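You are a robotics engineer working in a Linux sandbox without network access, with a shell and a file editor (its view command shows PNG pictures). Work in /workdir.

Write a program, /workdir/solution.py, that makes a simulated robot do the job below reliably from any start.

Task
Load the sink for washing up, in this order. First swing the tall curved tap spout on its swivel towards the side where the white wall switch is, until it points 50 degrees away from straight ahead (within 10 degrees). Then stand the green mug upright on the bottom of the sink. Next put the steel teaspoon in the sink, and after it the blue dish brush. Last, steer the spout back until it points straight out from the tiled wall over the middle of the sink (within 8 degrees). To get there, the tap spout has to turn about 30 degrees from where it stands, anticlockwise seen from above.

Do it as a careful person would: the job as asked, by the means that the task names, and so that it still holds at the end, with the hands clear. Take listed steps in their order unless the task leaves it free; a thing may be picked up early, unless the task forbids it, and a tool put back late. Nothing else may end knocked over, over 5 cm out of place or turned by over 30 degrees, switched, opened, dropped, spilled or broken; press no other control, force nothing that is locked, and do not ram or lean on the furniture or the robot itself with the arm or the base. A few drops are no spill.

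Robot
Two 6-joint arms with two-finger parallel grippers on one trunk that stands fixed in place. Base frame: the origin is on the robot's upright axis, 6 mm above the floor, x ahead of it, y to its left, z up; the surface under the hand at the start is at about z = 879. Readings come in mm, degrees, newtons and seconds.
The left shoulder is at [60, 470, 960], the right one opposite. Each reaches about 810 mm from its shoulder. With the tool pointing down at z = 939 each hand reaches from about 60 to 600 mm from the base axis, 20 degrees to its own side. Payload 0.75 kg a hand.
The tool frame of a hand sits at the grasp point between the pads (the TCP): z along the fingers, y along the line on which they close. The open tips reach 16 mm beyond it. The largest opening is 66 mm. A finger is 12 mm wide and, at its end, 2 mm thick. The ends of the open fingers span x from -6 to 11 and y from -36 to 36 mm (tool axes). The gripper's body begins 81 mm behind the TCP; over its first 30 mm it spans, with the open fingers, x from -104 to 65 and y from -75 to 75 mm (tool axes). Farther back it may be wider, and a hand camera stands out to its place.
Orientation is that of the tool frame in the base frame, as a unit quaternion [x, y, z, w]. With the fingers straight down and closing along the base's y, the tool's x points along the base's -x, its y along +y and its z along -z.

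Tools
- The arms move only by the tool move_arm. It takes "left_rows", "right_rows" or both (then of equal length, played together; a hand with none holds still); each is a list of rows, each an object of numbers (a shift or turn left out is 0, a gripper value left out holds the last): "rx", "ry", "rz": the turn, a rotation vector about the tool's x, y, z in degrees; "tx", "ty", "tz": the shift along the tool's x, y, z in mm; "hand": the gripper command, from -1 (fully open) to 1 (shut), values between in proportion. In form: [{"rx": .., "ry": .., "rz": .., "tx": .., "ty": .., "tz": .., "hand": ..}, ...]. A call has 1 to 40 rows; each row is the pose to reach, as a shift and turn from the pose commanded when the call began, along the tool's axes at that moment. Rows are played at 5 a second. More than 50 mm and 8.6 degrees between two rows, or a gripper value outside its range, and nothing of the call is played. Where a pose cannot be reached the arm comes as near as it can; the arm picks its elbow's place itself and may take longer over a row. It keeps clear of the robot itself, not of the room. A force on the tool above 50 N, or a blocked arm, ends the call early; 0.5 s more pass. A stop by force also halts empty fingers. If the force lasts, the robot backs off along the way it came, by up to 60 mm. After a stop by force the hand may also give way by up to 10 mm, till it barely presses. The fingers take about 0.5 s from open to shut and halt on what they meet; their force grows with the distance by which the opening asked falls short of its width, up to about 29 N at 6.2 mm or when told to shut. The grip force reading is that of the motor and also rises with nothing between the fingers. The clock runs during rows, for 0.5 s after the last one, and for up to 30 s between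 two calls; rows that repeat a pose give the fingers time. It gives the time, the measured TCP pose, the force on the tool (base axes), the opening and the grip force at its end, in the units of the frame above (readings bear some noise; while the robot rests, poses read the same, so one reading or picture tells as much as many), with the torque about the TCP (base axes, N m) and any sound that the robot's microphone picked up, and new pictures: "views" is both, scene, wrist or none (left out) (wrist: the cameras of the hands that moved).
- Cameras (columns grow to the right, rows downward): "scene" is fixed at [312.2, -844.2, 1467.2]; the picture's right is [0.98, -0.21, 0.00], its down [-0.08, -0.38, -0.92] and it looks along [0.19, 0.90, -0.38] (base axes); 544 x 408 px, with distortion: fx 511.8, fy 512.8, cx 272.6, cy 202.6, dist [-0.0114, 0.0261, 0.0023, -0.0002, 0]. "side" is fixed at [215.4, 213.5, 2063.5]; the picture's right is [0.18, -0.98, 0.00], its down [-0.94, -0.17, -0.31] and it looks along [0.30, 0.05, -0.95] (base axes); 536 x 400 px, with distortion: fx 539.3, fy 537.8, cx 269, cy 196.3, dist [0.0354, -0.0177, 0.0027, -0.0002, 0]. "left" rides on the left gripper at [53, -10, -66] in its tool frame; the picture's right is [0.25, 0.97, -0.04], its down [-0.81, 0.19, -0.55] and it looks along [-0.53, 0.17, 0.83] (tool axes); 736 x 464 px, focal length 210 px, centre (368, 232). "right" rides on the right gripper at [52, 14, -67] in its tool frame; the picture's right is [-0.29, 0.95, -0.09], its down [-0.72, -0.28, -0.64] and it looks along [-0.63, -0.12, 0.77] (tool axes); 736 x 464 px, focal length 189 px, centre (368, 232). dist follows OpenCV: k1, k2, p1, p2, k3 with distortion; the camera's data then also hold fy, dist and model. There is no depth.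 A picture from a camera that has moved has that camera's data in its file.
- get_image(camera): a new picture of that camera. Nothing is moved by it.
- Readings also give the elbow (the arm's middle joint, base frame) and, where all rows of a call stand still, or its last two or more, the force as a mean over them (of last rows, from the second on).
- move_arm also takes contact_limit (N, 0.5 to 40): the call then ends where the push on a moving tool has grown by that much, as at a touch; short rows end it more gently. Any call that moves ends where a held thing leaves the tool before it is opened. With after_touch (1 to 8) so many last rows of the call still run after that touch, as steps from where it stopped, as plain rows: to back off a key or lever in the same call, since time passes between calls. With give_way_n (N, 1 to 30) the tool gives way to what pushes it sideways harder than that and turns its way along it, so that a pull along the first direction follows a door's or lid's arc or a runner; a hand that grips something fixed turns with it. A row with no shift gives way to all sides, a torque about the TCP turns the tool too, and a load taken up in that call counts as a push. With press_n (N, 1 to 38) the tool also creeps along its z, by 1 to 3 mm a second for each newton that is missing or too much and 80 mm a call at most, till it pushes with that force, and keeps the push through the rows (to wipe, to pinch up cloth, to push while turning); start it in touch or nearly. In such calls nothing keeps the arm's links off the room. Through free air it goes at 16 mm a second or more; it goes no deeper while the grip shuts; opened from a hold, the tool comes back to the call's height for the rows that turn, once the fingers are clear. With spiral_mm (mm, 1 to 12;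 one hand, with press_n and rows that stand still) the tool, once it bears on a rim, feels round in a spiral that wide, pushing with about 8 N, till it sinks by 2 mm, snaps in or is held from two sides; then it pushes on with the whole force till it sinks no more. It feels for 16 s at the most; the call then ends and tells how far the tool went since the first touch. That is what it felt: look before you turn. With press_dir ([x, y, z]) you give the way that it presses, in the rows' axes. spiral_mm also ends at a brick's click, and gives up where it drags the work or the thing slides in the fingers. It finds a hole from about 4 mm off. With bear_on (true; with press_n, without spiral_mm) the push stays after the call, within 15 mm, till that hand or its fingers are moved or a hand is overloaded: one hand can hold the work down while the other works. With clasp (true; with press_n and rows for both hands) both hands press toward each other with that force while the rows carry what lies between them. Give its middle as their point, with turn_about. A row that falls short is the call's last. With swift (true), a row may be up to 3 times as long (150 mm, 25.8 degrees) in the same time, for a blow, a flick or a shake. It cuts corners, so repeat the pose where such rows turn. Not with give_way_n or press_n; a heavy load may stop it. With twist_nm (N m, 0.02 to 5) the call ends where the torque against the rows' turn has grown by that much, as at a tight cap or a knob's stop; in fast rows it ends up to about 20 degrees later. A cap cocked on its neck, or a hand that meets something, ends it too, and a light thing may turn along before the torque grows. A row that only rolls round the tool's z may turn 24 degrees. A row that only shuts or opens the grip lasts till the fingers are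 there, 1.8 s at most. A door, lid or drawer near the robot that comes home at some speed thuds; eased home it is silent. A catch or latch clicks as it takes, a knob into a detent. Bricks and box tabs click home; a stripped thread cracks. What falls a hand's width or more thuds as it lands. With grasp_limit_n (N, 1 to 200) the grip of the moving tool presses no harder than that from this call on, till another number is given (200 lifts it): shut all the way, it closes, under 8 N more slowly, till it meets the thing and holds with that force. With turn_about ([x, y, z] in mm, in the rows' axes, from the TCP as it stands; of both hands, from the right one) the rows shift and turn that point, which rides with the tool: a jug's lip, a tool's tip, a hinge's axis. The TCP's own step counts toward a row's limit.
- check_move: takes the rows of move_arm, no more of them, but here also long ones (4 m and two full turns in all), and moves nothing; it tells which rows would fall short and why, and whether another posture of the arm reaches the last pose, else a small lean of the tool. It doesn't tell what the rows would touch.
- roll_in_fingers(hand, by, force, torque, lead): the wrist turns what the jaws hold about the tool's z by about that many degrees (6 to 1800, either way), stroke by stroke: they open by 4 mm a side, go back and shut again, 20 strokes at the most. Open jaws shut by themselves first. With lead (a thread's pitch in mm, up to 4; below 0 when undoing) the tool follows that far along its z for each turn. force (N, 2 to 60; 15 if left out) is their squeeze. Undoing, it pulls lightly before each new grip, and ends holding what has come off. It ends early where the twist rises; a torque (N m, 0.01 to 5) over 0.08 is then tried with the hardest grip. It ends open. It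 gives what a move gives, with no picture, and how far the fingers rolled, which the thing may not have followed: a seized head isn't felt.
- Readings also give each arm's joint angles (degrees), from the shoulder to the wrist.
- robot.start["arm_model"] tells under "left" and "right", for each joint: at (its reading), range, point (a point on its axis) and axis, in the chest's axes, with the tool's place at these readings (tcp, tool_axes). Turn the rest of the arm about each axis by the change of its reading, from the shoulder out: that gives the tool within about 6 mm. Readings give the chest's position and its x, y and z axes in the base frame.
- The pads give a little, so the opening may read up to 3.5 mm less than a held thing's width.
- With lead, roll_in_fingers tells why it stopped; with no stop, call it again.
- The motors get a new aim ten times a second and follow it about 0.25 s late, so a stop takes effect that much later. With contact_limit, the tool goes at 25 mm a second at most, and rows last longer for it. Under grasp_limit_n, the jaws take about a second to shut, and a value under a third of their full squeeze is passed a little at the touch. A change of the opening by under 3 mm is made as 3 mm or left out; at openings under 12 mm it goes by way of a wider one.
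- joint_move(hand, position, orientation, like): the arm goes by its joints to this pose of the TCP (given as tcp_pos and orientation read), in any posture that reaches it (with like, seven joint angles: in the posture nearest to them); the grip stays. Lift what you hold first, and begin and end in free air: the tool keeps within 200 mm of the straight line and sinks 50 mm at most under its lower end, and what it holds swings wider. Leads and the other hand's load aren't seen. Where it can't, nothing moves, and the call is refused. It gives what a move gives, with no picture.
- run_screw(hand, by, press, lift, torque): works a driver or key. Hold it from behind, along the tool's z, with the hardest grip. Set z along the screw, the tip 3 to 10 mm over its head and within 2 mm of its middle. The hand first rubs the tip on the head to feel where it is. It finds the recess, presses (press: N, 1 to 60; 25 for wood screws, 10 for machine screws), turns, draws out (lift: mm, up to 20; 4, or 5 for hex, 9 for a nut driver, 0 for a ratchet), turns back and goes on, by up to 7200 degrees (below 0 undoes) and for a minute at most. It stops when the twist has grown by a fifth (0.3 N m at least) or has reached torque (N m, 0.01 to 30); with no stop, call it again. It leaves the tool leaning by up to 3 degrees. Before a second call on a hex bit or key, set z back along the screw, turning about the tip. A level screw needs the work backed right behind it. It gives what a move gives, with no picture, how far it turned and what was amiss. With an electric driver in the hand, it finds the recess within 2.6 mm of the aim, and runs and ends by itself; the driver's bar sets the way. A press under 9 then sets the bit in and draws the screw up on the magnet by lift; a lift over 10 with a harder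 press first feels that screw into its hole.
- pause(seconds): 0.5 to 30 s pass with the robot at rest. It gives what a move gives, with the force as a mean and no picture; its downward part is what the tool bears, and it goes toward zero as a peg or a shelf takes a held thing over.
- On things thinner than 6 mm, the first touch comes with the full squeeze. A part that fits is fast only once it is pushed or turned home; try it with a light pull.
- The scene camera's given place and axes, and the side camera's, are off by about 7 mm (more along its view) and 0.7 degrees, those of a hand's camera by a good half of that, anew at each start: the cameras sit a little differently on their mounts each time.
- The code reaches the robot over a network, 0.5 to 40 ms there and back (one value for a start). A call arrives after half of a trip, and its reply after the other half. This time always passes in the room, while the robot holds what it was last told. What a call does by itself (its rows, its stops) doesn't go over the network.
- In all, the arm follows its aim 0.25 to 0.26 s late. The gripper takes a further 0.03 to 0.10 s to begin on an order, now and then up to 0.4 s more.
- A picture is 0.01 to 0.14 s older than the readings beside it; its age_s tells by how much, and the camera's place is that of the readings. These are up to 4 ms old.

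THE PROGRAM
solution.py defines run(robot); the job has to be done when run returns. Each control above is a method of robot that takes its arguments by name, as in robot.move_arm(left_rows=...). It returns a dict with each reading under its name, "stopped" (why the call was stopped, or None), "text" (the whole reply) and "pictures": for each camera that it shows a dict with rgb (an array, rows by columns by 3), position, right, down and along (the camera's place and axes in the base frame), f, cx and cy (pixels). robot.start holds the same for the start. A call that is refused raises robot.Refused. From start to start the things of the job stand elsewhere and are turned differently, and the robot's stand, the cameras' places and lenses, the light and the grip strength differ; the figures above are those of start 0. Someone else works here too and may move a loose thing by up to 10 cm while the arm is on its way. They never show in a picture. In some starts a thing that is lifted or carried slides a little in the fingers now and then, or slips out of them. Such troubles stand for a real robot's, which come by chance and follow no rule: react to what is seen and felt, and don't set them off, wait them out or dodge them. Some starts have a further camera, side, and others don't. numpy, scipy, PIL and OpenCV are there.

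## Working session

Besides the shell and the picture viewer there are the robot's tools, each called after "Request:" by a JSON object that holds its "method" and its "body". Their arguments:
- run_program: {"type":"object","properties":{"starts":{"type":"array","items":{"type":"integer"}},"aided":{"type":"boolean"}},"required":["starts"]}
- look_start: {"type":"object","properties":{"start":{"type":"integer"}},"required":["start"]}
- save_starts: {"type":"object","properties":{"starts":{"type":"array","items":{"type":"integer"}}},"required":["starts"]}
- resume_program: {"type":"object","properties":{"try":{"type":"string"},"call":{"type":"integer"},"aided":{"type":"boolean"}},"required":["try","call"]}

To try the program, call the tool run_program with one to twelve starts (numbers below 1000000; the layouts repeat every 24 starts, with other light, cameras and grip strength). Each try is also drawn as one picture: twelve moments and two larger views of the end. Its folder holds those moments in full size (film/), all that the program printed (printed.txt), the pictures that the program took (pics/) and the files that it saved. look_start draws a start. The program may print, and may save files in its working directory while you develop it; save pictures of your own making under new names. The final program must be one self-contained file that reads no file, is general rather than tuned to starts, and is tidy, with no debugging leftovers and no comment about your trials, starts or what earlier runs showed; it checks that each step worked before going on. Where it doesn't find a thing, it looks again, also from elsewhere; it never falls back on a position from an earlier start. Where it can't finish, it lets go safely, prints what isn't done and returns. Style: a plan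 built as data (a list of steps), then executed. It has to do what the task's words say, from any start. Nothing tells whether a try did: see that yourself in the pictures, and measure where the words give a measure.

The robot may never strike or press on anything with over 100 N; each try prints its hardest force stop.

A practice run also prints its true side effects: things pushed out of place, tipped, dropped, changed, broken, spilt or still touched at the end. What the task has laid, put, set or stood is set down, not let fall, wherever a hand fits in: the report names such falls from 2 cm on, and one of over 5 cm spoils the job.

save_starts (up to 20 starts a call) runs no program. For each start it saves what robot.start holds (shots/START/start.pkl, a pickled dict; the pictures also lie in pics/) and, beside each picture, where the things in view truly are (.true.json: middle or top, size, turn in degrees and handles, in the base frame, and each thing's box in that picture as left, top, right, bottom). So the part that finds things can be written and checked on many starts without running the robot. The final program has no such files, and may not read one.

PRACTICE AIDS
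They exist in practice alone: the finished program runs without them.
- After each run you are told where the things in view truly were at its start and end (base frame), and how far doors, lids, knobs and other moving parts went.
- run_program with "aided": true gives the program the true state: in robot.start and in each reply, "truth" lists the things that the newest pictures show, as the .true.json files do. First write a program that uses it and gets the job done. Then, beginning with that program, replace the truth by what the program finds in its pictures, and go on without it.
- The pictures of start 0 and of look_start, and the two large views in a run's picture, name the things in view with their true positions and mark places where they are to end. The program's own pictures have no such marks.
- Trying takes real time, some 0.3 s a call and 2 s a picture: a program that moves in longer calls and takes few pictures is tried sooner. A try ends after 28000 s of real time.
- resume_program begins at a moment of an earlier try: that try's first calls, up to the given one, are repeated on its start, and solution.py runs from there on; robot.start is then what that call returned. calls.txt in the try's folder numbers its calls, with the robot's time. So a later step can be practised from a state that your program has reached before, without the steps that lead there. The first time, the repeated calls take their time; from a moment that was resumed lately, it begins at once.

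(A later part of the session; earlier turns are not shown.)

```bash
cd /workdir && ls && wc -l src/*.py && cat src/00_head.py src/10_geometry.py src/20_kinematics.py
```

```text
a.py
ba.py
cal_test.py
data
det_test.py
dev.py
exp1.py
fake.py
fit.pkl
fit2.pkl
fitshape.py
fr.py
inh.py
kin0.py
loc0.py
mkdata.py
mont.py
o1.txt
o2.txt
pics
plan_test.py
reg.py
runs
shots
showlog.py
solution.py
sp_test.py
src
start0
steps.py
t.py
tab.py
truthf.py
v
   39 src/00_head.py
   59 src/10_geometry.py
   64 src/20_kinematics.py
   87 src/30_world.py
  236 src/40_camera.py
  163 src/50_sight.py
  239 src/60_arm.py
  226 src/70_planner.py
   85 src/80_aided.py
   18 src/99_log.py
 1216 total
"""Load the sink: swing the spout aside, put in mug, teaspoon and brush, swing the spout back.

Lengths are in mm and angles in degrees. Unless a name says "base", poses are in the kitchen
frame: origin at counter height over the middle of the bowl, x towards the tiles, y to the left.
"""
import contextlib
import itertools
import math
from collections import namedtuple

import cv2
import numpy as np
from numpy.linalg import norm
from scipy import ndimage
from scipy.spatial.transform import Rotation

# Shapes of the fixtures. Where they stand is found in the pictures.
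COUNTER_FRONT, WALL, COUNTER_END = -315.5, 304.5, 930.0
RIM_FRONT, RIM_BACK, RIM_SIDE, RIM_HEIGHT = -220.0, 283.0, 266.0, 3.0
BOWL_TOP, BOWL_FLOOR, BOWL_DEPTH, BOWL_CORNER = (185.0, 232.5), (173.0, 218.0), 170.0, 45.0
DRAIN_X, DRAIN_RADIUS = 30.0, 44.5
TILE_WIDTH, TILE_HEIGHT, TILE_JOINT = 152.2, 78.5, -14.5
CUPBOARD_FRONT, CUPBOARD_SIDE, CUPBOARD_BOTTOM = -30.0, 205.0, 470.0
TAP_X, SPOUT_REACH, SPOUT_TUBE, SPOUT_BEND, SPOUT_MOUTH = 235.0, 190.0, 11.0, 256.0, 202.0

# The arms.
HANDS = ("left", "right")
SHOULDER = {"left": np.array([60.0, 470.0, 959.9]), "right": np.array([60.0, -470.0, 959.9])}
JOINT_SIGN = {"left": np.array([-1, 1, 1, -1, 1, -1]), "right": np.ones(6)}
JOINT_LOW = np.array([-120.0, -60.0, 2.0, -120.0, 12.0, -172.0])
JOINT_HIGH = np.array([120.0, 69.0, 165.0, 120.0, 124.0, 172.0])
UPPER_ARM, ELBOW_OFFSET, FOREARM, HAND_LENGTH = 300.0, 59.55, 300.0, 199.8
FINGER_TIP, WIDE_OPEN = 16.0, 66.0


class Setback(Exception):
    """An attempt did not work out; the step may be tried again."""


# ---------------------------------------------------------------- geometry

def pose(rotation=np.eye(3), position=(0, 0, 0)):
    frame = np.eye(4)
    frame[:3, :3] = rotation
    frame[:3, 3] = position
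    return frame


def shift(x=0.0, y=0.0, z=0.0):
    return pose(position=(x, y, z))


def turn(axis, degrees):
    c, s = math.cos(math.radians(degrees)), math.sin(math.radians(degrees))
    i, j = {"x": (1, 2), "y": (2, 0), "z": (0, 1)}[axis]
    frame = np.eye(4)
    frame[i, i] = frame[j, j] = c
    frame[j, i], frame[i, j] = s, -s
    return frame


def inverse(frame):
    return pose(frame[:3, :3].T, -frame[:3, :3].T @ frame[:3, 3])


def apply(frame, points):
    return np.asarray(points, float) @ frame[:3, :3].T + frame[:3, 3]


def nudged(frame, step):
    """The frame shifted by step[:3] and turned about its own origin by step[3:]."""
    rotation = cv2.Rodrigues(np.radians(np.asarray(step[3:6], float)))[0]
    return pose(rotation @ frame[:3, :3], frame[:3, 3] + step[:3])


def step_between(first, second):
    """The step for which nudged(first, step) is second."""
    spin = Rotation.from_matrix(second[:3, :3] @ first[:3, :3].T).as_rotvec(degrees=True)
    return np.concatenate([second[:3, 3] - first[:3, 3], spin])


def unit(vectors):
    return vectors / np.maximum(norm(vectors, axis=-1, keepdims=True), 1e-9)


def heading(vector):
    return math.degrees(math.atan2(vector[1], vector[0]))


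def wrapped(degrees):
    return (degrees + 180) % 360 - 180


def ring(radius, height, count):
    angles = np.arange(count) * 2 * np.pi / count
    return np.stack([radius * np.cos(angles), radius * np.sin(angles), np.full(count, float(height))], 1)


# ---------------------------------------------------------------- arm kinematics

def turns(axis, degrees):
    """A stack of frames, one for each angle."""
    c, s = np.cos(np.radians(degrees)), np.sin(np.radians(degrees))
    i, j = {"x": (1, 2), "y": (2, 0), "z": (0, 1)}[axis]
    frames = np.tile(np.eye(4), np.shape(degrees) + (1, 1))
    frames[..., i, i] = frames[..., j, j] = c
    frames[..., j, i], frames[..., i, j] = s, -s
    return frames


def shifts(x=0.0, y=0.0, z=0.0):
    positions = np.stack(np.broadcast_arrays(x, y, z), -1)
    frames = np.tile(np.eye(4), positions.shape[:-1] + (1, 1))
    frames[..., :3, 3] = positions
    return frames


def elbow_in_base(hand, joints):
    return (shift(*SHOULDER[hand]) @ turns("z", joints[..., 0]) @ turns("y", joints[..., 1])
            @ shift(ELBOW_OFFSET, 0, UPPER_ARM) @ turns("y", joints[..., 2] - 90))


def tool_in_base(hand, joints):
    return (elbow_in_base(hand, joints) @ shift(FOREARM) @ turns("x", joints[..., 3])
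            @ turns("y", joints[..., 4]) @ turns("x", joints[..., 5]) @ (shift(HAND_LENGTH) @ turn("y", 90)))


def joints_for(hand, tools):
    """Elbow-up joint angles for tool poses in the base frame, and the reach left in hand (mm)."""
    wrist = tools[..., :3, 3] - HAND_LENGTH * tools[..., :3, 2] - SHOULDER[hand]
    upper, kink = math.hypot(UPPER_ARM, ELBOW_OFFSET), math.atan2(ELBOW_OFFSET, UPPER_ARM)
    span = norm(wrist, axis=-1)
    bend = np.arccos(np.clip((span ** 2 - upper ** 2 - FOREARM ** 2) / (2 * upper * FOREARM), -1, 1))
    slope = np.arctan2(norm(wrist[..., :2], axis=-1), wrist[..., 2])
    waist = np.degrees(np.arctan2(wrist[..., 1], wrist[..., 0]))
    shoulder = np.degrees(slope - np.arctan2(FOREARM * np.sin(bend), upper + FOREARM * np.cos(bend)) - kink)
    elbow = np.degrees(bend + kink)
    rest = turns("y", 90 - shoulder - elbow) @ turns("z", -waist) @ tools @ turn("y", -90)
    twist = np.degrees(np.arctan2(rest[..., 1, 0], -rest[..., 2, 0]))
    pitch = np.degrees(np.arccos(np.clip(rest[..., 0, 0], -1, 1)))
    roll = np.degrees(np.arctan2(rest[..., 0, 1], rest[..., 0, 2]))
    return np.stack([waist, shoulder, elbow, twist, pitch, roll], -1), upper + FOREARM - span


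def box_points(xs, ys, zs, pitch=24.0):
    axes = [np.linspace(low, high, int(math.ceil((high - low) / pitch)) + 1) for low, high in (xs, ys, zs)]
    return np.stack(np.meshgrid(*axes), -1).reshape(-1, 3)


# The gripper in its tool frame: rail, motor and wrist, the two camera brackets; a finger's sections.
GRIPPER_BOXES = (((-38, 38), (-75, 75), (-104, -81)), ((-30, 30), (-34, 34), (-224, -128)),
                 ((38, 66), (-32, 32), (-92, -60)), ((-112, -42), (-23, 23), (-138, -92)))
FINGER_BLADE = np.array([(x, y, z) for xs, ys, z in (((-5, 7), (0, 2), 16), ((-9, 13), (0, 11), -8),
                                                     ((-14, 19), (0, 22), -32)) for x in xs for y in ys], float)
FINGER_ROOT = np.array([(x, y, z) for x in (-17, 21) for y, z in
                        ((0, -33), (23, -30), (30, -36), (33, -46), (29, -58), (23, -76), (0, -76))], float)


def both_fingers(part, opening):
    return [(part + (0, opening / 2, 0)) * (1, side, 1) for side in (1, -1)]
```

```bash
cd /workdir && cat src/30_world.py src/40_camera.py
```

```text
# ---------------------------------------------------------------- the things and the room

Block = namedtuple("Block", "xs ys zs corner", defaults=(0.0,))

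MUG_RADIUS, MUG_HEIGHT, MUG_WALL = 41.0, 92.0, 4.0
# Each shape in its own frame: z = 0 underneath, x towards the handle, bowl, head or the tiles.
SHAPES = {
    "mug": (Block((-41, 41), (-41, 41), (0, 92), 41), Block((41, 78), (-7, 7), (20, 82))),
    "teaspoon": (Block((-68, 25), (-6, 6), (0, 7)), Block((25, 68), (-14, 14), (0, 7))),
    "brush": (Block((-125, 75), (-12, 12), (0, 36)), Block((75, 125), (-25, 25), (0, 40), 25)),
    "sponge": (Block((-62, 62), (-62, 62), (0, 35), 62),),
    "bottle": (Block((-60, 60), (-60, 60), (0, 275), 60),),
    "rack": (Block((-160, 160), (-210, 210), (0, 127), 25),),
    "spout": (Block((-202, 12), (-12, 12), (SPOUT_MOUTH, 363), 12),),
    "tap": (Block((-25, 25), (-85, 25), (0, 170)), Block((-12, 12), (-12, 12), (0, 260), 12)),
    "cupboards": (Block((-150, 305), (CUPBOARD_SIDE, 950), (CUPBOARD_BOTTOM, 1200)),
                  Block((-200, 305), (-1500, -560), (CUPBOARD_BOTTOM, 1200))),
}


def outline_distance(points, centre, half, corner):
    """Signed distance in plan from a rectangle with rounded corners."""
    x = np.abs(points[..., 0] - centre[0]) - half[0] + corner
    y = np.abs(points[..., 1] - centre[1]) - half[1] + corner
    return np.hypot(np.maximum(x, 0), np.maximum(y, 0)) + np.minimum(np.maximum(x, y), 0) - corner


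def shape_distance(name, frame, points):
    local = apply(inverse(frame), points)
    nearest = np.inf
    for block in SHAPES[name]:
        centre, half = np.mean(block[:3], 1), np.ptp(block[:3], 1) / 2
        flat = outline_distance(local, centre, half, block.corner)
        tall = np.abs(local[..., 2] - centre[2]) - half[2]
        nearest = np.minimum(nearest, np.hypot(np.maximum(flat, 0), np.maximum(tall, 0))
                             + np.minimum(np.maximum(flat, tall), 0))
    return nearest


def shape_points(name):
    parts = []
    for block in SHAPES[name]:
        if block.corner:
            parts += [ring(block.corner, z, 10) + (np.mean(block.xs), 0, 0) for z in block.zs]
        else:
            parts.append(box_points(*block[:3], pitch=42))
    return np.vstack(parts)


def inside_bowl(points):
    """How far inside the bowl's wall the points are, in plan."""
    taper = np.clip(-points[..., 2] / BOWL_DEPTH, 0, 1) * (BOWL_TOP[1] - BOWL_FLOOR[1])
    return -outline_distance(points, (0, 0), BOWL_TOP, BOWL_CORNER) - taper


def in_sink(frame):
    return frame[2, 3] < -60 and inside_bowl(frame[:3, 3]) > 0


def spout_frame(angle):
    return shift(TAP_X) @ turn("z", angle)


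def spread(frames, points):
    """The points carried by each frame of a stack."""
    return points @ np.swapaxes(frames[..., :3, :3], -1, -2) + frames[..., None, :3, 3]


class Room:
    """What is believed to stand where, and how far points keep from it."""

    def __init__(self):
        self.frames = {"tap": shift(TAP_X), "cupboards": np.eye(4)}

    def distance(self, points, skip=None, landing=False):
        """With landing, the surface right under the points does not count."""
        inside = inside_bowl(points)
        height = points[..., 2] + (45 if landing else 0)
        nearest = np.where(height > 0, np.hypot(height, np.maximum(inside, 0)),
                           np.minimum(np.maximum(inside, height), height + BOWL_DEPTH))
        nearest = np.minimum(nearest, np.minimum(WALL - points[..., 0], COUNTER_END - points[..., 1]))
        for name, frame in self.frames.items():
            if name != skip:
                nearest = np.minimum(nearest, shape_distance(name, frame, points))
        return nearest


# ---------------------------------------------------------------- cameras and their calibration

class Link:
    """The robot, and its newest readings."""

    def __init__(self, robot):
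        self.robot, self.reading = robot, robot.start

    def call(self, control, **arguments):
        try:
            self.reading = getattr(self.robot, control)(**arguments)
        except self.robot.Refused as refusal:
            raise Setback(f"{control} was refused: {refusal}") from None
        return self.reading

    def picture(self, camera):
        return self.robot.get_image(camera=camera)["pictures"][camera]

    def joints(self, hand):
        return np.delete(self.reading[hand + "_joint angles"], 2) * JOINT_SIGN[hand]


class View:
    """A picture, its camera's pose in the kitchen, and a mask of where the robot does not hide it."""

    def __init__(self, camera, picture, link):
        self.camera = camera
        self.colour = np.log(np.asarray(picture["rgb"], np.float32) + 12)
        self.focal = np.array([picture["f"], picture.get("fy", picture["f"])])
        self.centre = np.array([picture["cx"], picture["cy"]]) - 0.5
        self.lens = np.array(picture.get("dist", np.zeros(5)), float)
        axes = Rotation.from_matrix(np.array([picture["right"], picture["down"], picture["along"]]).T)
        self.stated = pose(axes.as_matrix(), picture["position"])
        self.joints = {hand: link.joints(hand) for hand in HANDS}
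        self.frame = None
        self.quality = 0.0
        self.unhidden = np.ones(self.colour.shape[:2], np.uint8)
        if camera in HANDS:
            self.stated = inverse(tool_in_base(camera, self.joints[camera])) @ self.stated
            opening = link.reading[camera + "_gripper_width"]
            for part in both_fingers(FINGER_BLADE, opening) + both_fingers(FINGER_ROOT, opening):
                self.hide(part, self.stated, 11)

    def project(self, points, frame=None):
        """Pixels and depths of points; what is behind the camera lands far outside the picture."""
        local = apply(inverse(self.frame if frame is None else frame), points)
        depth = local[..., 2]
        x, y = local[..., 0] / np.maximum(depth, 1), local[..., 1] / np.maximum(depth, 1)
        if self.lens.any():
            k1, k2, p1, p2, k3 = self.lens
            r2 = np.minimum(x * x + y * y, 1)
            gain = 1 + r2 * (k1 + r2 * (k2 + r2 * k3))
            x, y = (x * gain + 2 * p1 * x * y + p2 * (r2 + 2 * x * x),
                    y * gain + 2 * p2 * x * y + p1 * (r2 + 2 * y * y))
        pixels = np.clip(np.stack([x, y], -1) * self.focal + self.centre, -4000, 4000)
        return np.where(depth[..., None] > 1, pixels, -4000), depth

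    def hide(self, corners, frame=None, border=1):
        pixels, depth = self.project(corners, frame)
        if (depth > 1).sum() > 2:
            hull = cv2.convexHull(pixels[depth > 1].astype(np.int32))
            cv2.fillConvexPoly(self.unhidden, hull, 0)
            cv2.polylines(self.unhidden, [hull], True, 0, border)

    def sees(self, points, pixels):
        """Which points are in the picture, and hidden neither by the robot nor by the bowl's rim."""
        eye = self.frame[:3, 3]
        at_rim = points + (eye - points) * (points[..., 2:] / np.minimum(points[..., 2:] - eye[2], -1))
        over_rim = (points[..., 2] > -6) | (eye[2] < 0) | (inside_bowl(at_rim) > 2)
        return over_rim & (sampled(self.unhidden, pixels, cv2.INTER_NEAREST) > 0)


def sampled(image, pixels, mode=cv2.INTER_LINEAR):
    count = pixels.size // 2
    table = np.resize(pixels.astype(np.float32), (count // 1024 + 1, 1024, 2))
    values = cv2.remap(image, table, None, mode).reshape((-1,) + image.shape[2:])
    return values[:count].reshape(pixels.shape[:-1] + image.shape[2:])


ANY_STEP, BRIGHTER, DARK_LINE = 0, 1, 2


def edge_line(start, end, kind=ANY_STEP, bright_side=(0, 0, 0), pitch=10):
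    """Rows of point, direction, the side that is brighter, and the kind of edge."""
    start, end = np.array(start, float), np.array(end, float)
    return [[*point, *unit(end - start), *bright_side, kind]
            for point in np.linspace(start, end, int(norm(end - start) / pitch) + 1)]


def edge_ring(centre, radius, count=24):
    return [[*(centre + radius * spoke), -spoke[1], spoke[0], 0, 0, 0, 0, ANY_STEP] for spoke in ring(1, 0, count)]


def fixture_edges():
    rows = edge_line((COUNTER_FRONT, -1100, 0), (COUNTER_FRONT, 900, 0), BRIGHTER, (1, 0, 0))
    rows += edge_line((WALL, -500, 0), (WALL, 900, 0), BRIGHTER, (0, 0, 1))
    for x, half, z in ((RIM_FRONT, 245, 0), (RIM_BACK, 245, 0), (-BOWL_TOP[0], 180, -3), (BOWL_TOP[0], 180, -3)):
        rows += edge_line((x, -half, z), (x, half, z))
    for side in (1, -1):
        rows += edge_line((-200, side * RIM_SIDE, 0), (265, side * RIM_SIDE, 0))
        rows += edge_line((-135, side * BOWL_TOP[1], -3), (135, side * BOWL_TOP[1], -3))
    for course, kind, bright in ((1, DARK_LINE, 0), (2, DARK_LINE, 0), (3, DARK_LINE, 0), (4, BRIGHTER, -1), (5, BRIGHTER, 1)):
        rows += edge_line((WALL, -1100, course * TILE_HEIGHT), (WALL, 900, course * TILE_HEIGHT), kind, (0, 0, bright), 20)
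    for course in range(4):
        for column in range(-6, 6):
            y, z = TILE_JOINT + TILE_WIDTH * (column + course % 2 / 2), course * TILE_HEIGHT
            rows += edge_line((WALL, y, z + 18), (WALL, y, z + 60), DARK_LINE, pitch=20)
    return np.array(rows + edge_ring(np.array([DRAIN_X, 0, -BOWL_DEPTH - 4]), DRAIN_RADIUS))


FIXTURE_EDGES = fixture_edges()


def edge_candidates(view, edges, span):
    """Searches across each visible model edge. For every pixel offset, gives the nearest edge and its weight."""
    pixels, depth = view.project(edges[:, :3])
    seen = np.flatnonzero((depth > 30) & view.sees(edges[:, :3], pixels))
    seen = seen[np.unique(np.c_[pixels[seen] // 7, edges[seen, 3:6].round()], axis=0, return_index=True)[1]]
    edges, pixels = edges[seen], pixels[seen]
    points, kind = edges[:, :3], edges[:, 9:]
    along = unit(view.project(points + edges[:, 3:6])[0] - pixels)
    across = along[:, ::-1] * (1, -1)
    across[((view.project(points + edges[:, 6:9])[0] - pixels) * across).sum(1) < 0] *= -1
    offsets = np.arange(-span, span + 1)
    patch = (pixels[:, None, None] + across[:, None, None] * offsets[:, None, None]
             + along[:, None, None] * np.linspace(-3, 3, 5)[:, None])
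    profile = sampled(view.colour, patch).mean(2)
    usable = ndimage.minimum_filter1d(sampled(view.unhidden, patch, cv2.INTER_NEAREST).min(2), 7, axis=1, mode="constant")
    slope, grey = ndimage.correlate1d(profile, [-0.5, -0.7, 0, 0.7, 0.5], axis=1), profile.mean(2)
    groove = np.minimum(np.roll(grey, 2, 1), np.roll(grey, -2, 1)) - grey
    response = usable * np.select([kind == ANY_STEP, kind == BRIGHTER],
                                  [norm(slope, axis=2) / 0.2, slope[..., 0] / 0.15], groove / 0.03)
    before, after = np.roll(response, 1, 1), np.roll(response, -1, 1)
    peak = ((response > before) & (response >= after) & (response > 0.5)
            & (response > 0.6 * ndimage.maximum_filter1d(response, 7, axis=1)))
    place = offsets + np.where(peak, 0.5 * (before - after) / np.minimum(before + after - 2 * response, -1e-6), 0)
    weight = peak * response ** 2 / (1 + response ** 2) * np.where(kind == DARK_LINE, 0.5, 1)
    nearest = ndimage.distance_transform_edt(~peak, (1e4, 1), return_distances=False, return_indices=True)[1]
    return points, across, np.take_along_axis(place, nearest, 1), np.take_along_axis(weight, nearest, 1)


def match_fixtures(view, spread_of_pose):
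    """Moves view.frame until the fixtures' edges fall on the picture's. Gives a score and the information gained."""
    random = np.random.default_rng(0)
    expected, prior = view.frame, np.linalg.inv(spread_of_pose)
    for span, blurs, tries, scatter in ((70, (14, 10, 7, 5, 4, 3, 3), 160, 1.2), (22, (4, 3, 2, 2, 1.5), 30, 0.2),
                                        (9, (1.5, 1.2, 1.2), 1, 0)):
        points, across, places, weights = edge_candidates(view, FIXTURE_EDGES, span)
        if len(points) < 20:
            view.frame, view.quality = expected, 0.0
            return 0.0, np.zeros((6, 6))
        pixels, rows = view.project(points)[0], np.arange(len(points))
        slopes = np.stack([((view.project(points, nudged(view.frame, step / 10))[0] - pixels) * across).sum(1) * 10
                           for step in np.eye(6)], 1)
        squares = (slopes[:, :, None] * slopes[:, None]).reshape(-1, 36)
        so_far = step_between(expected, view.frame)
        steps = random.multivariate_normal(np.zeros(6), spread_of_pose, tries) * scatter
        steps[0] = 0
        for blur in blurs:
            moved = steps @ slopes.T
            column = np.clip(np.rint(moved).astype(int) + span, 0, 2 * span)
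            goal = places[rows, column]
            weight = weights[rows, column] * np.exp(-0.5 * ((goal - moved) / blur) ** 2)
            information = (weight @ squares).reshape(-1, 6, 6) / (2.5 * blur) ** 2
            pull = (weight * goal) @ slopes / (2.5 * blur) ** 2 - prior @ so_far
            steps = np.linalg.solve(information + prior, pull[..., None])[..., 0]
        scores = (weight - 0.15).sum(1) - np.einsum("pi,ij,pj->p", steps + so_far, prior, steps + so_far)
        best = scores.argmax()
        view.frame, view.quality = nudged(view.frame, steps[best]), weight[best].mean()
    return scores[best], information[best]


class Calibration:
    """A Kalman filter over the kitchen's place, the joints' offsets and the cameras' mounting errors."""

    SLOTS = {"left": slice(4, 16), "right": slice(16, 28), "scene": slice(28, 34), "side": slice(34, 40)}
    KITCHEN_SPREAD = [70, 45, 12, 6]
    ARM_SPREAD = [0.8, 0.8, 1.2, 2.5, 2, 2] + [3.5] * 3 + [0.35] * 3
    FIXED_SPREAD = [6] * 3 + [0.45] * 3
    PLAY = np.diag([1.5, 1.5, 1.5, 0.3, 0.3, 0.3]) ** 2

    def __init__(self, guess):
        self.state = np.concatenate([guess, np.zeros(37)])
        self.spread = np.diag(self.KITCHEN_SPREAD + self.ARM_SPREAD * 2 + self.FIXED_SPREAD * 2) ** 2.0

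    def kitchen(self):
        return shift(*self.state[:3]) @ turn("z", self.state[3])

    def offsets(self, hand):
        return self.state[self.SLOTS[hand]][:6]

    def tool(self, hand, joints):
        return inverse(self.kitchen()) @ tool_in_base(hand, joints + self.offsets(hand))

    def elbow(self, hand, joints):
        return inverse(self.kitchen()) @ elbow_in_base(hand, joints + self.offsets(hand))

    def camera(self, view):
        mounted = nudged(view.stated, self.state[self.SLOTS[view.camera]][-6:])
        if view.camera in HANDS:
            return self.tool(view.camera, view.joints[view.camera]) @ mounted
        return inverse(self.kitchen()) @ mounted

    def absorb(self, view):
        """Places the view in the kitchen and learns from it. Gives how well the fixtures matched."""
        state, expected = self.state, self.camera(view)
        slopes = np.zeros((6, len(state)))
        for i in np.r_[0:4, self.SLOTS[view.camera]]:
            self.state = state + 0.01 * (np.arange(len(state)) == i)
            slopes[:, i] = step_between(expected, self.camera(view)) * 100
        self.state, view.frame = state, expected
        pose_spread = slopes @ self.spread @ slopes.T + self.PLAY
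        score, information = match_fixtures(view, pose_spread)
        if score < 8:
            view.frame = expected
            return 0.0
        prior = np.linalg.inv(pose_spread)
        gain = self.spread @ slopes.T @ prior
        self.state = state + gain @ step_between(expected, view.frame)
        self.spread = self.spread - gain @ (pose_spread - np.linalg.inv(information + prior)) @ gain.T
        self.spread = (self.spread + self.spread.T) / 2
        return score


def find_kitchen(views):
    """Tries places all along the robot's front and keeps the one on which the pictures agree best."""
    seeds = []
    for view in views:
        if view.camera not in HANDS:
            trials = [Calibration((590, y, 884)) for y in range(-490, 561, 70)]
            scores = [trial.absorb(view) for trial in trials]
            seeds += [(trials[i], scores[i], view) for i in np.argsort(scores)[-4:]]
    totals = [score + sum(trial.absorb(view) for view in views if view is not first) for trial, score, first in seeds]
    return seeds[int(np.argmax(totals))][0]
```

```bash
cd /workdir && cat src/50_sight.py src/60_arm.py
```

```text
# ---------------------------------------------------------------- recognising things

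SLANTS = 12


def curve(stations, pitch):
    """Rows of point, direction and radius along a line through stations (x, y, z, radius)."""
    stations = np.array(stations, float)
    run = np.r_[0, np.cumsum(norm(np.diff(stations[:, :3], axis=0), axis=1))]
    marks = np.linspace(0, run[-1], max(round(run[-1] / pitch), 1) + 1)
    knots = np.stack([np.interp(marks, run, column) for column in stations.T], 1)
    middles = (knots[1:] + knots[:-1]) / 2
    return np.c_[middles[:, :3], unit(np.diff(knots[:, :3], axis=0)), middles[:, 3]]


def tube(stations, pitch):
    """Both flanks of a round tube."""
    flank = curve(stations, pitch)
    return np.vstack([flank, flank * (1, 1, 1, 1, 1, 1, -1)])


def oval(x, z, half_length, half_width, pitch, gap=0.0):
    angles = np.radians(np.linspace(gap - 180, 180 - gap, 60))
    return curve([(x + half_length * np.cos(a), half_width * np.sin(a), z, 0) for a in angles], pitch)


def oblong(half_length, half_width, z, pitch):
    return curve([(x * half_length, y * half_width, z, 0) for x, y in ((1, 1), (-1, 1), (-1, -1), (1, -1), (1, 1))], pitch)


# How a thing looks: its outline in weighted parts; a mix of red, green and blue in which it stands
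# out, and the points that show it; an upright cylinder (radius, height) of its own that hides parts.
Look = namedtuple("Look", "parts tint tinted body", defaults=(None, None, None))
GREEN, BLUE, YELLOW, WHITE = (-6.0, 12.0, -6.0), (-4.0, 0.0, 4.0), (0.0, 3.0, -3.0), (0.6, 0.6, 0.6)
MUG_HANDLE = [(x, 0, z, 4.8) for x, z in ((46, 22), (57, 22), (67, 28), (70, 40), (70, 60), (65, 70), (56, 76), (46, 76))]
BRUSH_HANDLE = [(x, 0, z, radius) for x, z, radius in ((-118, 8, 9.5), (-85, 8, 12), (-55, 10, 12.3), (-25, 14, 11),
                                                       (5, 20, 9), (35, 27, 7.5), (72, 34, 8.5))]
LOOKS = {
    "mug": Look(((3, oval(0, 90, 37.3, 37.3, 10)), (2, oval(0, 89, 41.3, 41.3, 12)),
                 (1.5, tube([(0, 0, 15, 40), (0, 0, 85, 41.5)], 14)), (2, tube(MUG_HANDLE, 9))),
                GREEN, np.vstack([ring(39.5, 91, 18), curve(MUG_HANDLE, 14)[:, :3]]), (41.0, 92.0)),
    "teaspoon": Look(((4, oval(46.5, 3.5, 21, 14, 5, 12)), (2, curve([(-63, 6, 2.5, 0), (25, 2.6, 2.5, 0)], 8)),
                      (2, curve([(-63, -6, 2.5, 0), (25, -2.6, 2.5, 0)], 8)), (0.6, oval(-62, 2.5, -5.5, 6, 3.5, 110)))),
    "brush": Look(((2.5, tube(BRUSH_HANDLE[:4], 12)), (2.5, tube(BRUSH_HANDLE[3:], 12)),
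                   (2, oval(98, 31, 20, 20, 7, 35)), (0.7, oval(-116, 8, -9, 9.5, 5, 110))),
                  BLUE, np.vstack([curve(BRUSH_HANDLE, 14)[:, :3], ring(14, 34, 6) + (98, 0, 0)])),
}


def edge_layers(colour, unhidden):
    """The picture's thin edges, by strength, in one layer for each slant."""
    smooth = cv2.GaussianBlur(colour, (0, 0), 0.6)
    dx, dy = cv2.Scharr(smooth, -1, 1, 0, scale=1 / 32), cv2.Scharr(smooth, -1, 0, 1, scale=1 / 32)
    steepness = np.sqrt((dx * dx + dy * dy).sum(2))
    even, odd = (cv2.GaussianBlur(part.sum(2), (0, 0), 1.0) for part in (dx * dx - dy * dy, 2 * dx * dy))
    slant = np.arctan2(odd, even) / 2
    pixels = np.stack(np.meshgrid(*map(np.arange, slant.shape[::-1])), -1)
    across = np.stack([np.cos(slant), np.sin(slant)], -1)
    crest = steepness >= np.maximum(sampled(steepness, pixels + across), sampled(steepness, pixels - across))
    faint = 0.015 + 1.2 * float(np.median(steepness[unhidden > 0]))
    strength = crest * unhidden * steepness ** 3 / (steepness ** 3 + faint ** 3)
    return np.stack([strength * np.exp(5 * (np.cos(2 * (slant - k * np.pi / SLANTS)) - 1)) for k in range(SLANTS)], -1)


def widened(layers, slack):
    """The layers, each spread out by some pixels."""
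    wide = layers
    for radius in sorted({math.ceil(slack * part) for part in (0.5, 1.0, 1.5)}):
        disc = np.hypot(*np.mgrid[-radius:radius + 1, -radius:radius + 1]) < radius + 0.3
        wide = np.maximum(wide, cv2.dilate(layers, disc.astype(np.uint8)) * math.exp(-0.35 * (radius / slack) ** 2))
    return wide


class Witness:
    """Tells how strongly one view speaks for or against a thing standing in each of many frames."""

    def __init__(self, view, look):
        self.view, self.look, self.maps = view, look, {}
        self.layers = edge_layers(view.colour, view.unhidden)
        if look.tint:
            tint = cv2.GaussianBlur(view.colour @ np.float32(look.tint), (0, 0), 0.7)
            small = cv2.resize(tint, None, fx=1 / 12, fy=1 / 12, interpolation=cv2.INTER_AREA)
            around = cv2.resize(ndimage.median_filter(small, 13), tint.shape[::-1])
            self.tint = np.tanh(np.maximum(tint - around, 0)) * view.unhidden

    def maps_for(self, slack):
        if slack not in self.maps:
            wide = widened(self.layers, slack)
            tint = widened(self.tint, slack / 2) if self.look.tint else None
            self.maps[slack] = wide - 0.4 * np.roll(wide, SLANTS // 2, -1), tint
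        return self.maps[slack]

    def visible(self, frames, eyes, points):
        """Picture rows and columns of points given in the frames, and whether they can be seen."""
        placed = spread(frames, points)
        pixels = self.view.project(placed)[0]
        seen = self.view.sees(placed, pixels)
        if self.look.body:
            radius, height = self.look.body
            ray = eyes - points
            nearest = -(points * ray)[..., :2].sum(-1) / ((ray[..., :2] ** 2).sum(-1) + 1)
            nearest = np.minimum(nearest, (height - 4 - points[..., 2]) / np.maximum(ray[..., 2], 1))
            seen &= (nearest <= 0) | (norm((points + ray * nearest[..., None])[..., :2], axis=-1) > radius - 2)
        column, row = np.moveaxis(np.rint(pixels.astype(np.float32)).astype(int) * seen[..., None], -1, 0)
        return row, column, seen

    def evidence(self, frames, slack, stride=1):
        edges, tint = self.maps_for(slack)
        eyes = (self.view.frame[:3, 3] - frames[:, None, :3, 3]) @ frames[:, :3, :3]
        total = 0.0
        for weight, rows in self.look.parts:
            rows = rows[stride // 2::stride]
            normals = unit(np.cross(rows[:, 3:6], rows[:, :3] - eyes))
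            row, column, seen = self.visible(frames, eyes, rows[:, :3] + normals * rows[:, 6:])
            across = normals @ (np.swapaxes(frames[:, :3, :3], 1, 2) @ self.view.frame[:3, :2])
            slant = np.rint(np.arctan2(across[..., 1], across[..., 0]) * SLANTS / np.pi).astype(int) % SLANTS
            total += weight * verdict(edges[row, column, slant], seen)
        if self.look.tint:
            row, column, seen = self.visible(frames, eyes, self.look.tinted[::stride])
            total += 3 * verdict(tint[row, column], seen)
        return total * np.minimum(2.2 * self.view.focal[0] / norm(eyes[:, 0], axis=1), 1)


def verdict(responses, seen):
    """Above zero where the points in view respond more than they would by chance."""
    mean = (responses * seen).sum(1) / np.maximum(seen.sum(1), 1)
    return seen.mean(1) * np.log((np.maximum(mean, 0) + 0.25) / 0.6)


def distinct(frames, scores, count, apart):
    """The best frames, each differing from the better ones by more than apart."""
    order = np.argsort(-scores)[:4000]
    marks = np.c_[frames[order, :3, 3], 50 * frames[order, :2, 0]]
    chosen = []
    while len(order) and len(chosen) < count:
        chosen.append(order[0])
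        far = norm(marks - marks[0], axis=1) > apart
        order, marks = order[far], marks[far]
    return frames[chosen], scores[chosen]


def best_fit(views, look, frames, pitch=9.0):
    """Narrows frames that lie about pitch apart down to the one that the views support best; and its evidence."""
    witnesses = [Witness(view, look) for view in views]
    around = np.array(list(itertools.product((-1, 0, 1), repeat=3)), float)
    for slack, stride, count in ((4.0, 3, 400), (2.0, 2, 80), (1.4, 1, 25), (1.0, 1, 10), (1.0, 1, 10)):
        scores = np.concatenate([sum(witness.evidence(batch, slack, stride) for witness in witnesses)
                                 for batch in np.array_split(frames, len(frames) // 4000 + 1)])
        best, scores = distinct(frames, scores, count, 10.0)
        pitch *= 0.5
        frames = (best[:, None] @ shifts(*(around[:, :2] * pitch).T) @ turns("z", around[:, 2] * pitch)).reshape(-1, 4, 4)
    return best, scores


def resting_frames(centre, radius, turn_step, pitch=9.0):
    """Frames on the counter and on the sink's floor around a place."""
    x, y = np.meshgrid(*(np.arange(-radius, radius + 1, pitch) + middle for middle in centre[:2]))
    places = np.stack([x.ravel(), y.ravel(), 0 * x.ravel()], 1)
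    places = places[(places[:, 0] > COUNTER_FRONT) & (places[:, 0] < WALL) & (norm(places[:, :2] - centre[:2], axis=1) <= radius)]
    places[inside_bowl(places) > 0, 2] = -BOWL_DEPTH
    return (shifts(*places.T)[:, None] @ turns("z", np.arange(0, 360, turn_step))).reshape(-1, 4, 4)


# ---------------------------------------------------------------- moving an arm

GRIPPER_POINTS = np.vstack([box_points(*box) for box in GRIPPER_BOXES])
GRIPPER_CORNERS = np.vstack([box_points(*box, pitch=200) for box in GRIPPER_BOXES])
FOREARM_POINTS, FOREARM_RADIUS = np.linspace((0, 0, 0), (FOREARM, 0, 0), 9), 32.0
JOINT_FRICTION = np.array([0.2, 1.0, 0.45, 0.1, 0.26, 0.22])
MIN_CLEARANCE, MIN_REACH, PRESS_DEPTH = 11.0, 4.0, 7.0

Load = namedtuple("Load", "name grasp width")


def joint_sag(joints):
    """How far the arm's own weight bends the soft joints."""
    level = math.cos(math.radians(joints[1] + joints[2] + joints[4] - 90))
    return np.array([0, 0.67 + 1.05 * math.sin(math.radians(joints[1] + 11)) + 0.24 * level, 0.37, 0, 0.35 * level, 0])


def finger_row(width):
    return {"hand": float(1 - 2 * width / WIDE_OPEN)}


def straight(first, last):
    step = step_between(first, last)
    count = int(max(norm(step[:3]) / 12, norm(step[3:]) / 3)) + 2
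    return np.array([nudged(first, step * part) for part in np.linspace(0, 1, count)])


class Arm:
    """Plans and plays the motions of one arm; paths are arrays of joint angles."""

    def __init__(self, hand, link, calibration, room):
        self.hand, self.link, self.calibration, self.room = hand, link, calibration, room
        self.aim = self.joints()
        self.commanded = tool_in_base(hand, self.aim)
        self.drag = np.zeros(6)
        self.trim = np.zeros(6)
        self.load = None

    def joints(self):
        return self.link.joints(self.hand)

    def width(self):
        return self.link.reading[self.hand + "_gripper_width"]

    def tool(self, joints=None):
        return self.calibration.tool(self.hand, self.joints() if joints is None else joints)

    def shoulder(self):
        return apply(inverse(self.calibration.kitchen()), SHOULDER[self.hand])

    def solve(self, tools):
        """Joint angles for tool poses, and the reach in hand: negative where a joint is past its end."""
        joints, reach = joints_for(self.hand, self.calibration.kitchen() @ tools)
        joints = joints - self.calibration.offsets(self.hand)
        allowed = np.all((joints > JOINT_LOW) & (joints < JOINT_HIGH), -1)
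        return joints, np.where(allowed, reach, np.minimum(reach, -1))

    def clearance(self, joints, opening, skip=None, landing=False, body=GRIPPER_POINTS):
        """The least distance between arm and room, for each posture."""
        tools = self.tool(joints)
        fingers = np.vstack(both_fingers(FINGER_BLADE, opening) + both_fingers(FINGER_ROOT[3::7], opening))
        forearm = spread(self.calibration.elbow(self.hand, joints), FOREARM_POINTS)
        return np.minimum.reduce([self.room.distance(spread(tools, body), skip).min(-1),
                                  self.room.distance(spread(tools, fingers), skip, landing).min(-1) + 4,
                                  self.room.distance(forearm, skip).min(-1) - FOREARM_RADIUS])

    def path_clearance(self, path):
        clear = self.clearance(path, self.width())
        if self.load:
            carried = spread(self.tool(path) @ inverse(self.load.grasp), shape_points(self.load.name))
            clear = np.minimum(clear, self.room.distance(carried).min(-1))
        return clear

    def within_reach(self, tools):
        """The poses, drawn towards the shoulder as far as the arm's length demands."""
        tools = np.array(tools)
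        for _ in range(4):
            short = np.maximum(MIN_REACH - joints_for(self.hand, self.calibration.kitchen() @ tools)[1], 0)
            tools[..., :2, 3] += unit(self.shoulder()[:2] - tools[..., :2, 3]) * short[..., None]
        return tools

    def line(self, first, last):
        """The path along a straight line, or None where the joints do not allow it."""
        path, reach = self.solve(self.within_reach(straight(first, last)))
        return path if reach[1:].min() > 0 and np.abs(np.diff(path, axis=0)).max() < 30 else None

    def ways_out(self, joints):
        """Paths that leave a posture upwards, plumb or at a slant, and then draw the hand in."""
        start = self.tool(joints)
        inward = self.shoulder()[:2] - start[:2, 3]
        heights = [z - start[2, 3] for z in (60, 105, 150, 195) if z > start[2, 3] + 10]
        drifts = [(0, 0)] + ([unit(inward) * 55, (-55, 0), (0, 50), (0, -50)] if start[2, 3] < 0 else [])
        ways = [joints[None]]
        for drift, height in [((0, 0), 0)] + list(itertools.product(drifts, heights)):
            top = self.within_reach(shift(*drift, height) @ start)
            rise = self.line(start, top)
            for pull in (0, 90, 200):
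                if rise is not None and norm(inward) - pull > 200 and (pull < 100 or not any(drift)):
                    back = self.line(top, shift(*unit(inward) * pull) @ top)
                    if back is not None:
                        ways.append(np.vstack([rise, back]))
        return ways

    def path_cost(self, path, ends):
        """Length, plus a price on passing closer to anything than the ends of the route demand."""
        places = self.tool(path)[:, :3, 3]
        clear = self.path_clearance(path)
        least, wanted = MIN_CLEARANCE + 4, 40.0
        for place, room_there in ends:
            away = norm(places - place, axis=1)
            least = np.minimum(least, room_there - 5 + 0.05 * np.maximum(away - 170, 0))
            wanted = np.minimum(wanted, room_there + 0.5 * away)
        if np.any(clear < least):
            return np.inf
        return norm(np.diff(places, axis=0), axis=1).sum() + np.maximum(wanted - clear, 0).max() ** 2

    def route(self, goal):
        """The best clear path from the present posture to the goal posture."""
        ends = [(self.tool(end)[:3, 3], self.path_clearance(end[None])[0]) for end in (self.aim, goal)]
        outs, ins = ([(self.path_cost(way, ends), way) for way in self.ways_out(end)] for end in (self.aim, goal))
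        pairs = [(out_cost + in_cost, norm(self.tool(out[-1])[:3, 3] - self.tool(back[-1])[:3, 3]), out, back)
                 for out_cost, out in outs for in_cost, back in ins]
        best, best_cost = None, np.inf
        for cost, gap, out, back in sorted(pairs, key=lambda pair: pair[0] + pair[1]):
            if cost + gap >= best_cost:
                break
            across = np.linspace(out[-1], back[-1], int(np.abs(out[-1] - back[-1]).max() / 2) + 2)
            cost += self.path_cost(across, ends)
            if cost < best_cost:
                best, best_cost = np.vstack([out, across, back[::-1]]), cost
        if best is None:
            raise Setback(f"no clear way for the {self.hand} arm")
        return best

    def paced(self, path, pace):
        """The path resampled into rows of at most pace mm that start and end gently."""
        path = np.vstack([self.aim, path])
        tools = self.tool(path)
        steps = np.array([step_between(a, b) for a, b in zip(tools, tools[1:])])
        effort = np.maximum.reduce([norm(steps[:, :3], axis=1) / pace, norm(steps[:, 3:], axis=1) / 5.5,
                                    np.abs(np.diff(path, axis=0)).max(1) / 7])
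        run_up = np.concatenate([[0], np.cumsum(effort + 1e-6)])
        count = int(math.ceil(run_up[-1])) + 2
        speed = np.minimum(np.minimum(np.arange(1, count + 1), np.arange(count, 0, -1)), 3)
        marks = np.cumsum(speed) / speed.sum() * run_up[-1]
        return np.stack([np.interp(marks, run_up, column) for column in path.T], 1)

    def play(self, path, pace=32.0):
        """Follows a path, leaning into the joints' friction and sag. A stop raises Setback."""
        postures = self.paced(path, pace)
        for part in np.array_split(postures, math.ceil(len(postures) / 36)):
            commands = [self.commanded]
            for posture in part:
                self.drag = np.clip(self.drag + (posture - self.aim) / 0.15, -1, 1)
                self.aim = posture
                command = tool_in_base(self.hand, posture - joint_sag(posture) + JOINT_FRICTION * self.drag + self.trim)
                last, step = commands[-1], step_between(commands[-1], command)
                pieces = int(max(norm(step[:3]) / 48, norm(step[3:]) / 8)) + 1
                commands += [nudged(last, step * (piece + 1) / pieces) for piece in range(pieces)]
            for first in range(1, len(commands), 40):
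                self.send(commands[first:first + 40])

    def move(self, rows, **options):
        stopped = self.link.call("move_arm", **{self.hand + "_rows": rows}, **options)["stopped"]
        if stopped:
            self.aim, self.trim = self.joints(), np.zeros(6)
            self.commanded = tool_in_base(self.hand, self.aim)
            raise Setback(f"the {self.hand} arm {stopped}")

    def send(self, commands):
        steps = [step_between(np.eye(4), inverse(self.commanded) @ command) for command in commands]
        self.move([dict(zip(("tx", "ty", "tz", "rx", "ry", "rz"), step.tolist())) for step in steps])
        self.commanded = commands[-1]

    def go_to(self, posture):
        path, self.trim = self.route(posture), np.zeros(6)
        self.play(path, 24.0 if self.load else 34.0)

    def travel(self, tool):
        goal, reach = self.solve(tool)
        if reach <= 0:
            raise Setback(f"a pose is out of the {self.hand} arm's reach")
        self.go_to(goal)

    def slide(self, tool, pace=14.0):
        path = self.line(self.tool(self.aim), tool)
        if path is None:
            raise Setback(f"a straight move is out of the {self.hand} arm's reach")
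        self.play(path, pace)

    def settle(self):
        """Trims the command until the hand, in free air, rests where it is meant to."""
        for _ in range(2):
            if norm(self.tool()[:3, 3] - self.tool(self.aim)[:3, 3]) < 5:
                return
            self.trim = np.clip(self.trim + self.aim - self.joints(), -2.5, 2.5)
            self.play(self.aim[None])

    def press(self, rows):
        """Plays rows under a light downward push. Gives how far the hand sank."""
        height = self.tool()[2, 3]
        self.move(rows, press_n=4.5, press_dir=(-self.commanded[2, :3]).tolist())
        sunk = height - self.tool()[2, 3]
        self.aim, self.commanded = self.joints(), shift(z=-sunk) @ self.commanded
        return sunk

    def touch_down(self, limit):
        """Creeps down until the hand, or what it holds, bears on something."""
        lowest = self.tool()[2, 3] - limit
        self.press([{}] * 6)
        while self.press([{}] * 5) > 1.5:
            if self.tool()[2, 3] < lowest:
                raise Setback(f"the {self.hand} hand felt no surface under it")
        self.commanded = shift(z=-PRESS_DEPTH) @ self.commanded

    def open_to(self, width):
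        self.move([finger_row(width), {}])

    def anchor(self):
        """States the commanded pose outright, since pressing and stops leave it only roughly known."""
        with contextlib.suppress(Setback):
            self.link.call("joint_move", hand=self.hand, position=self.commanded[:3, 3].tolist(),
                           orientation=Rotation.from_matrix(self.commanded[:3, :3]).as_quat().tolist(),
                           like=np.insert(self.aim * JOINT_SIGN[self.hand], 2, 0.0).tolist())

    def rise(self, height):
        self.slide(shift(z=height) @ self.tool(self.aim), 9.0)
        self.anchor()

    def rest_posture(self):
        return joints_for(self.hand, shift(*SHOULDER[self.hand]) @ shift(215, 0, 130) @ turn("y", 180))[0]

    def park(self):
        rest = self.rest_posture()
        if np.abs(self.aim - rest).max() > 1:
            self.go_to(rest)
            self.anchor()
```

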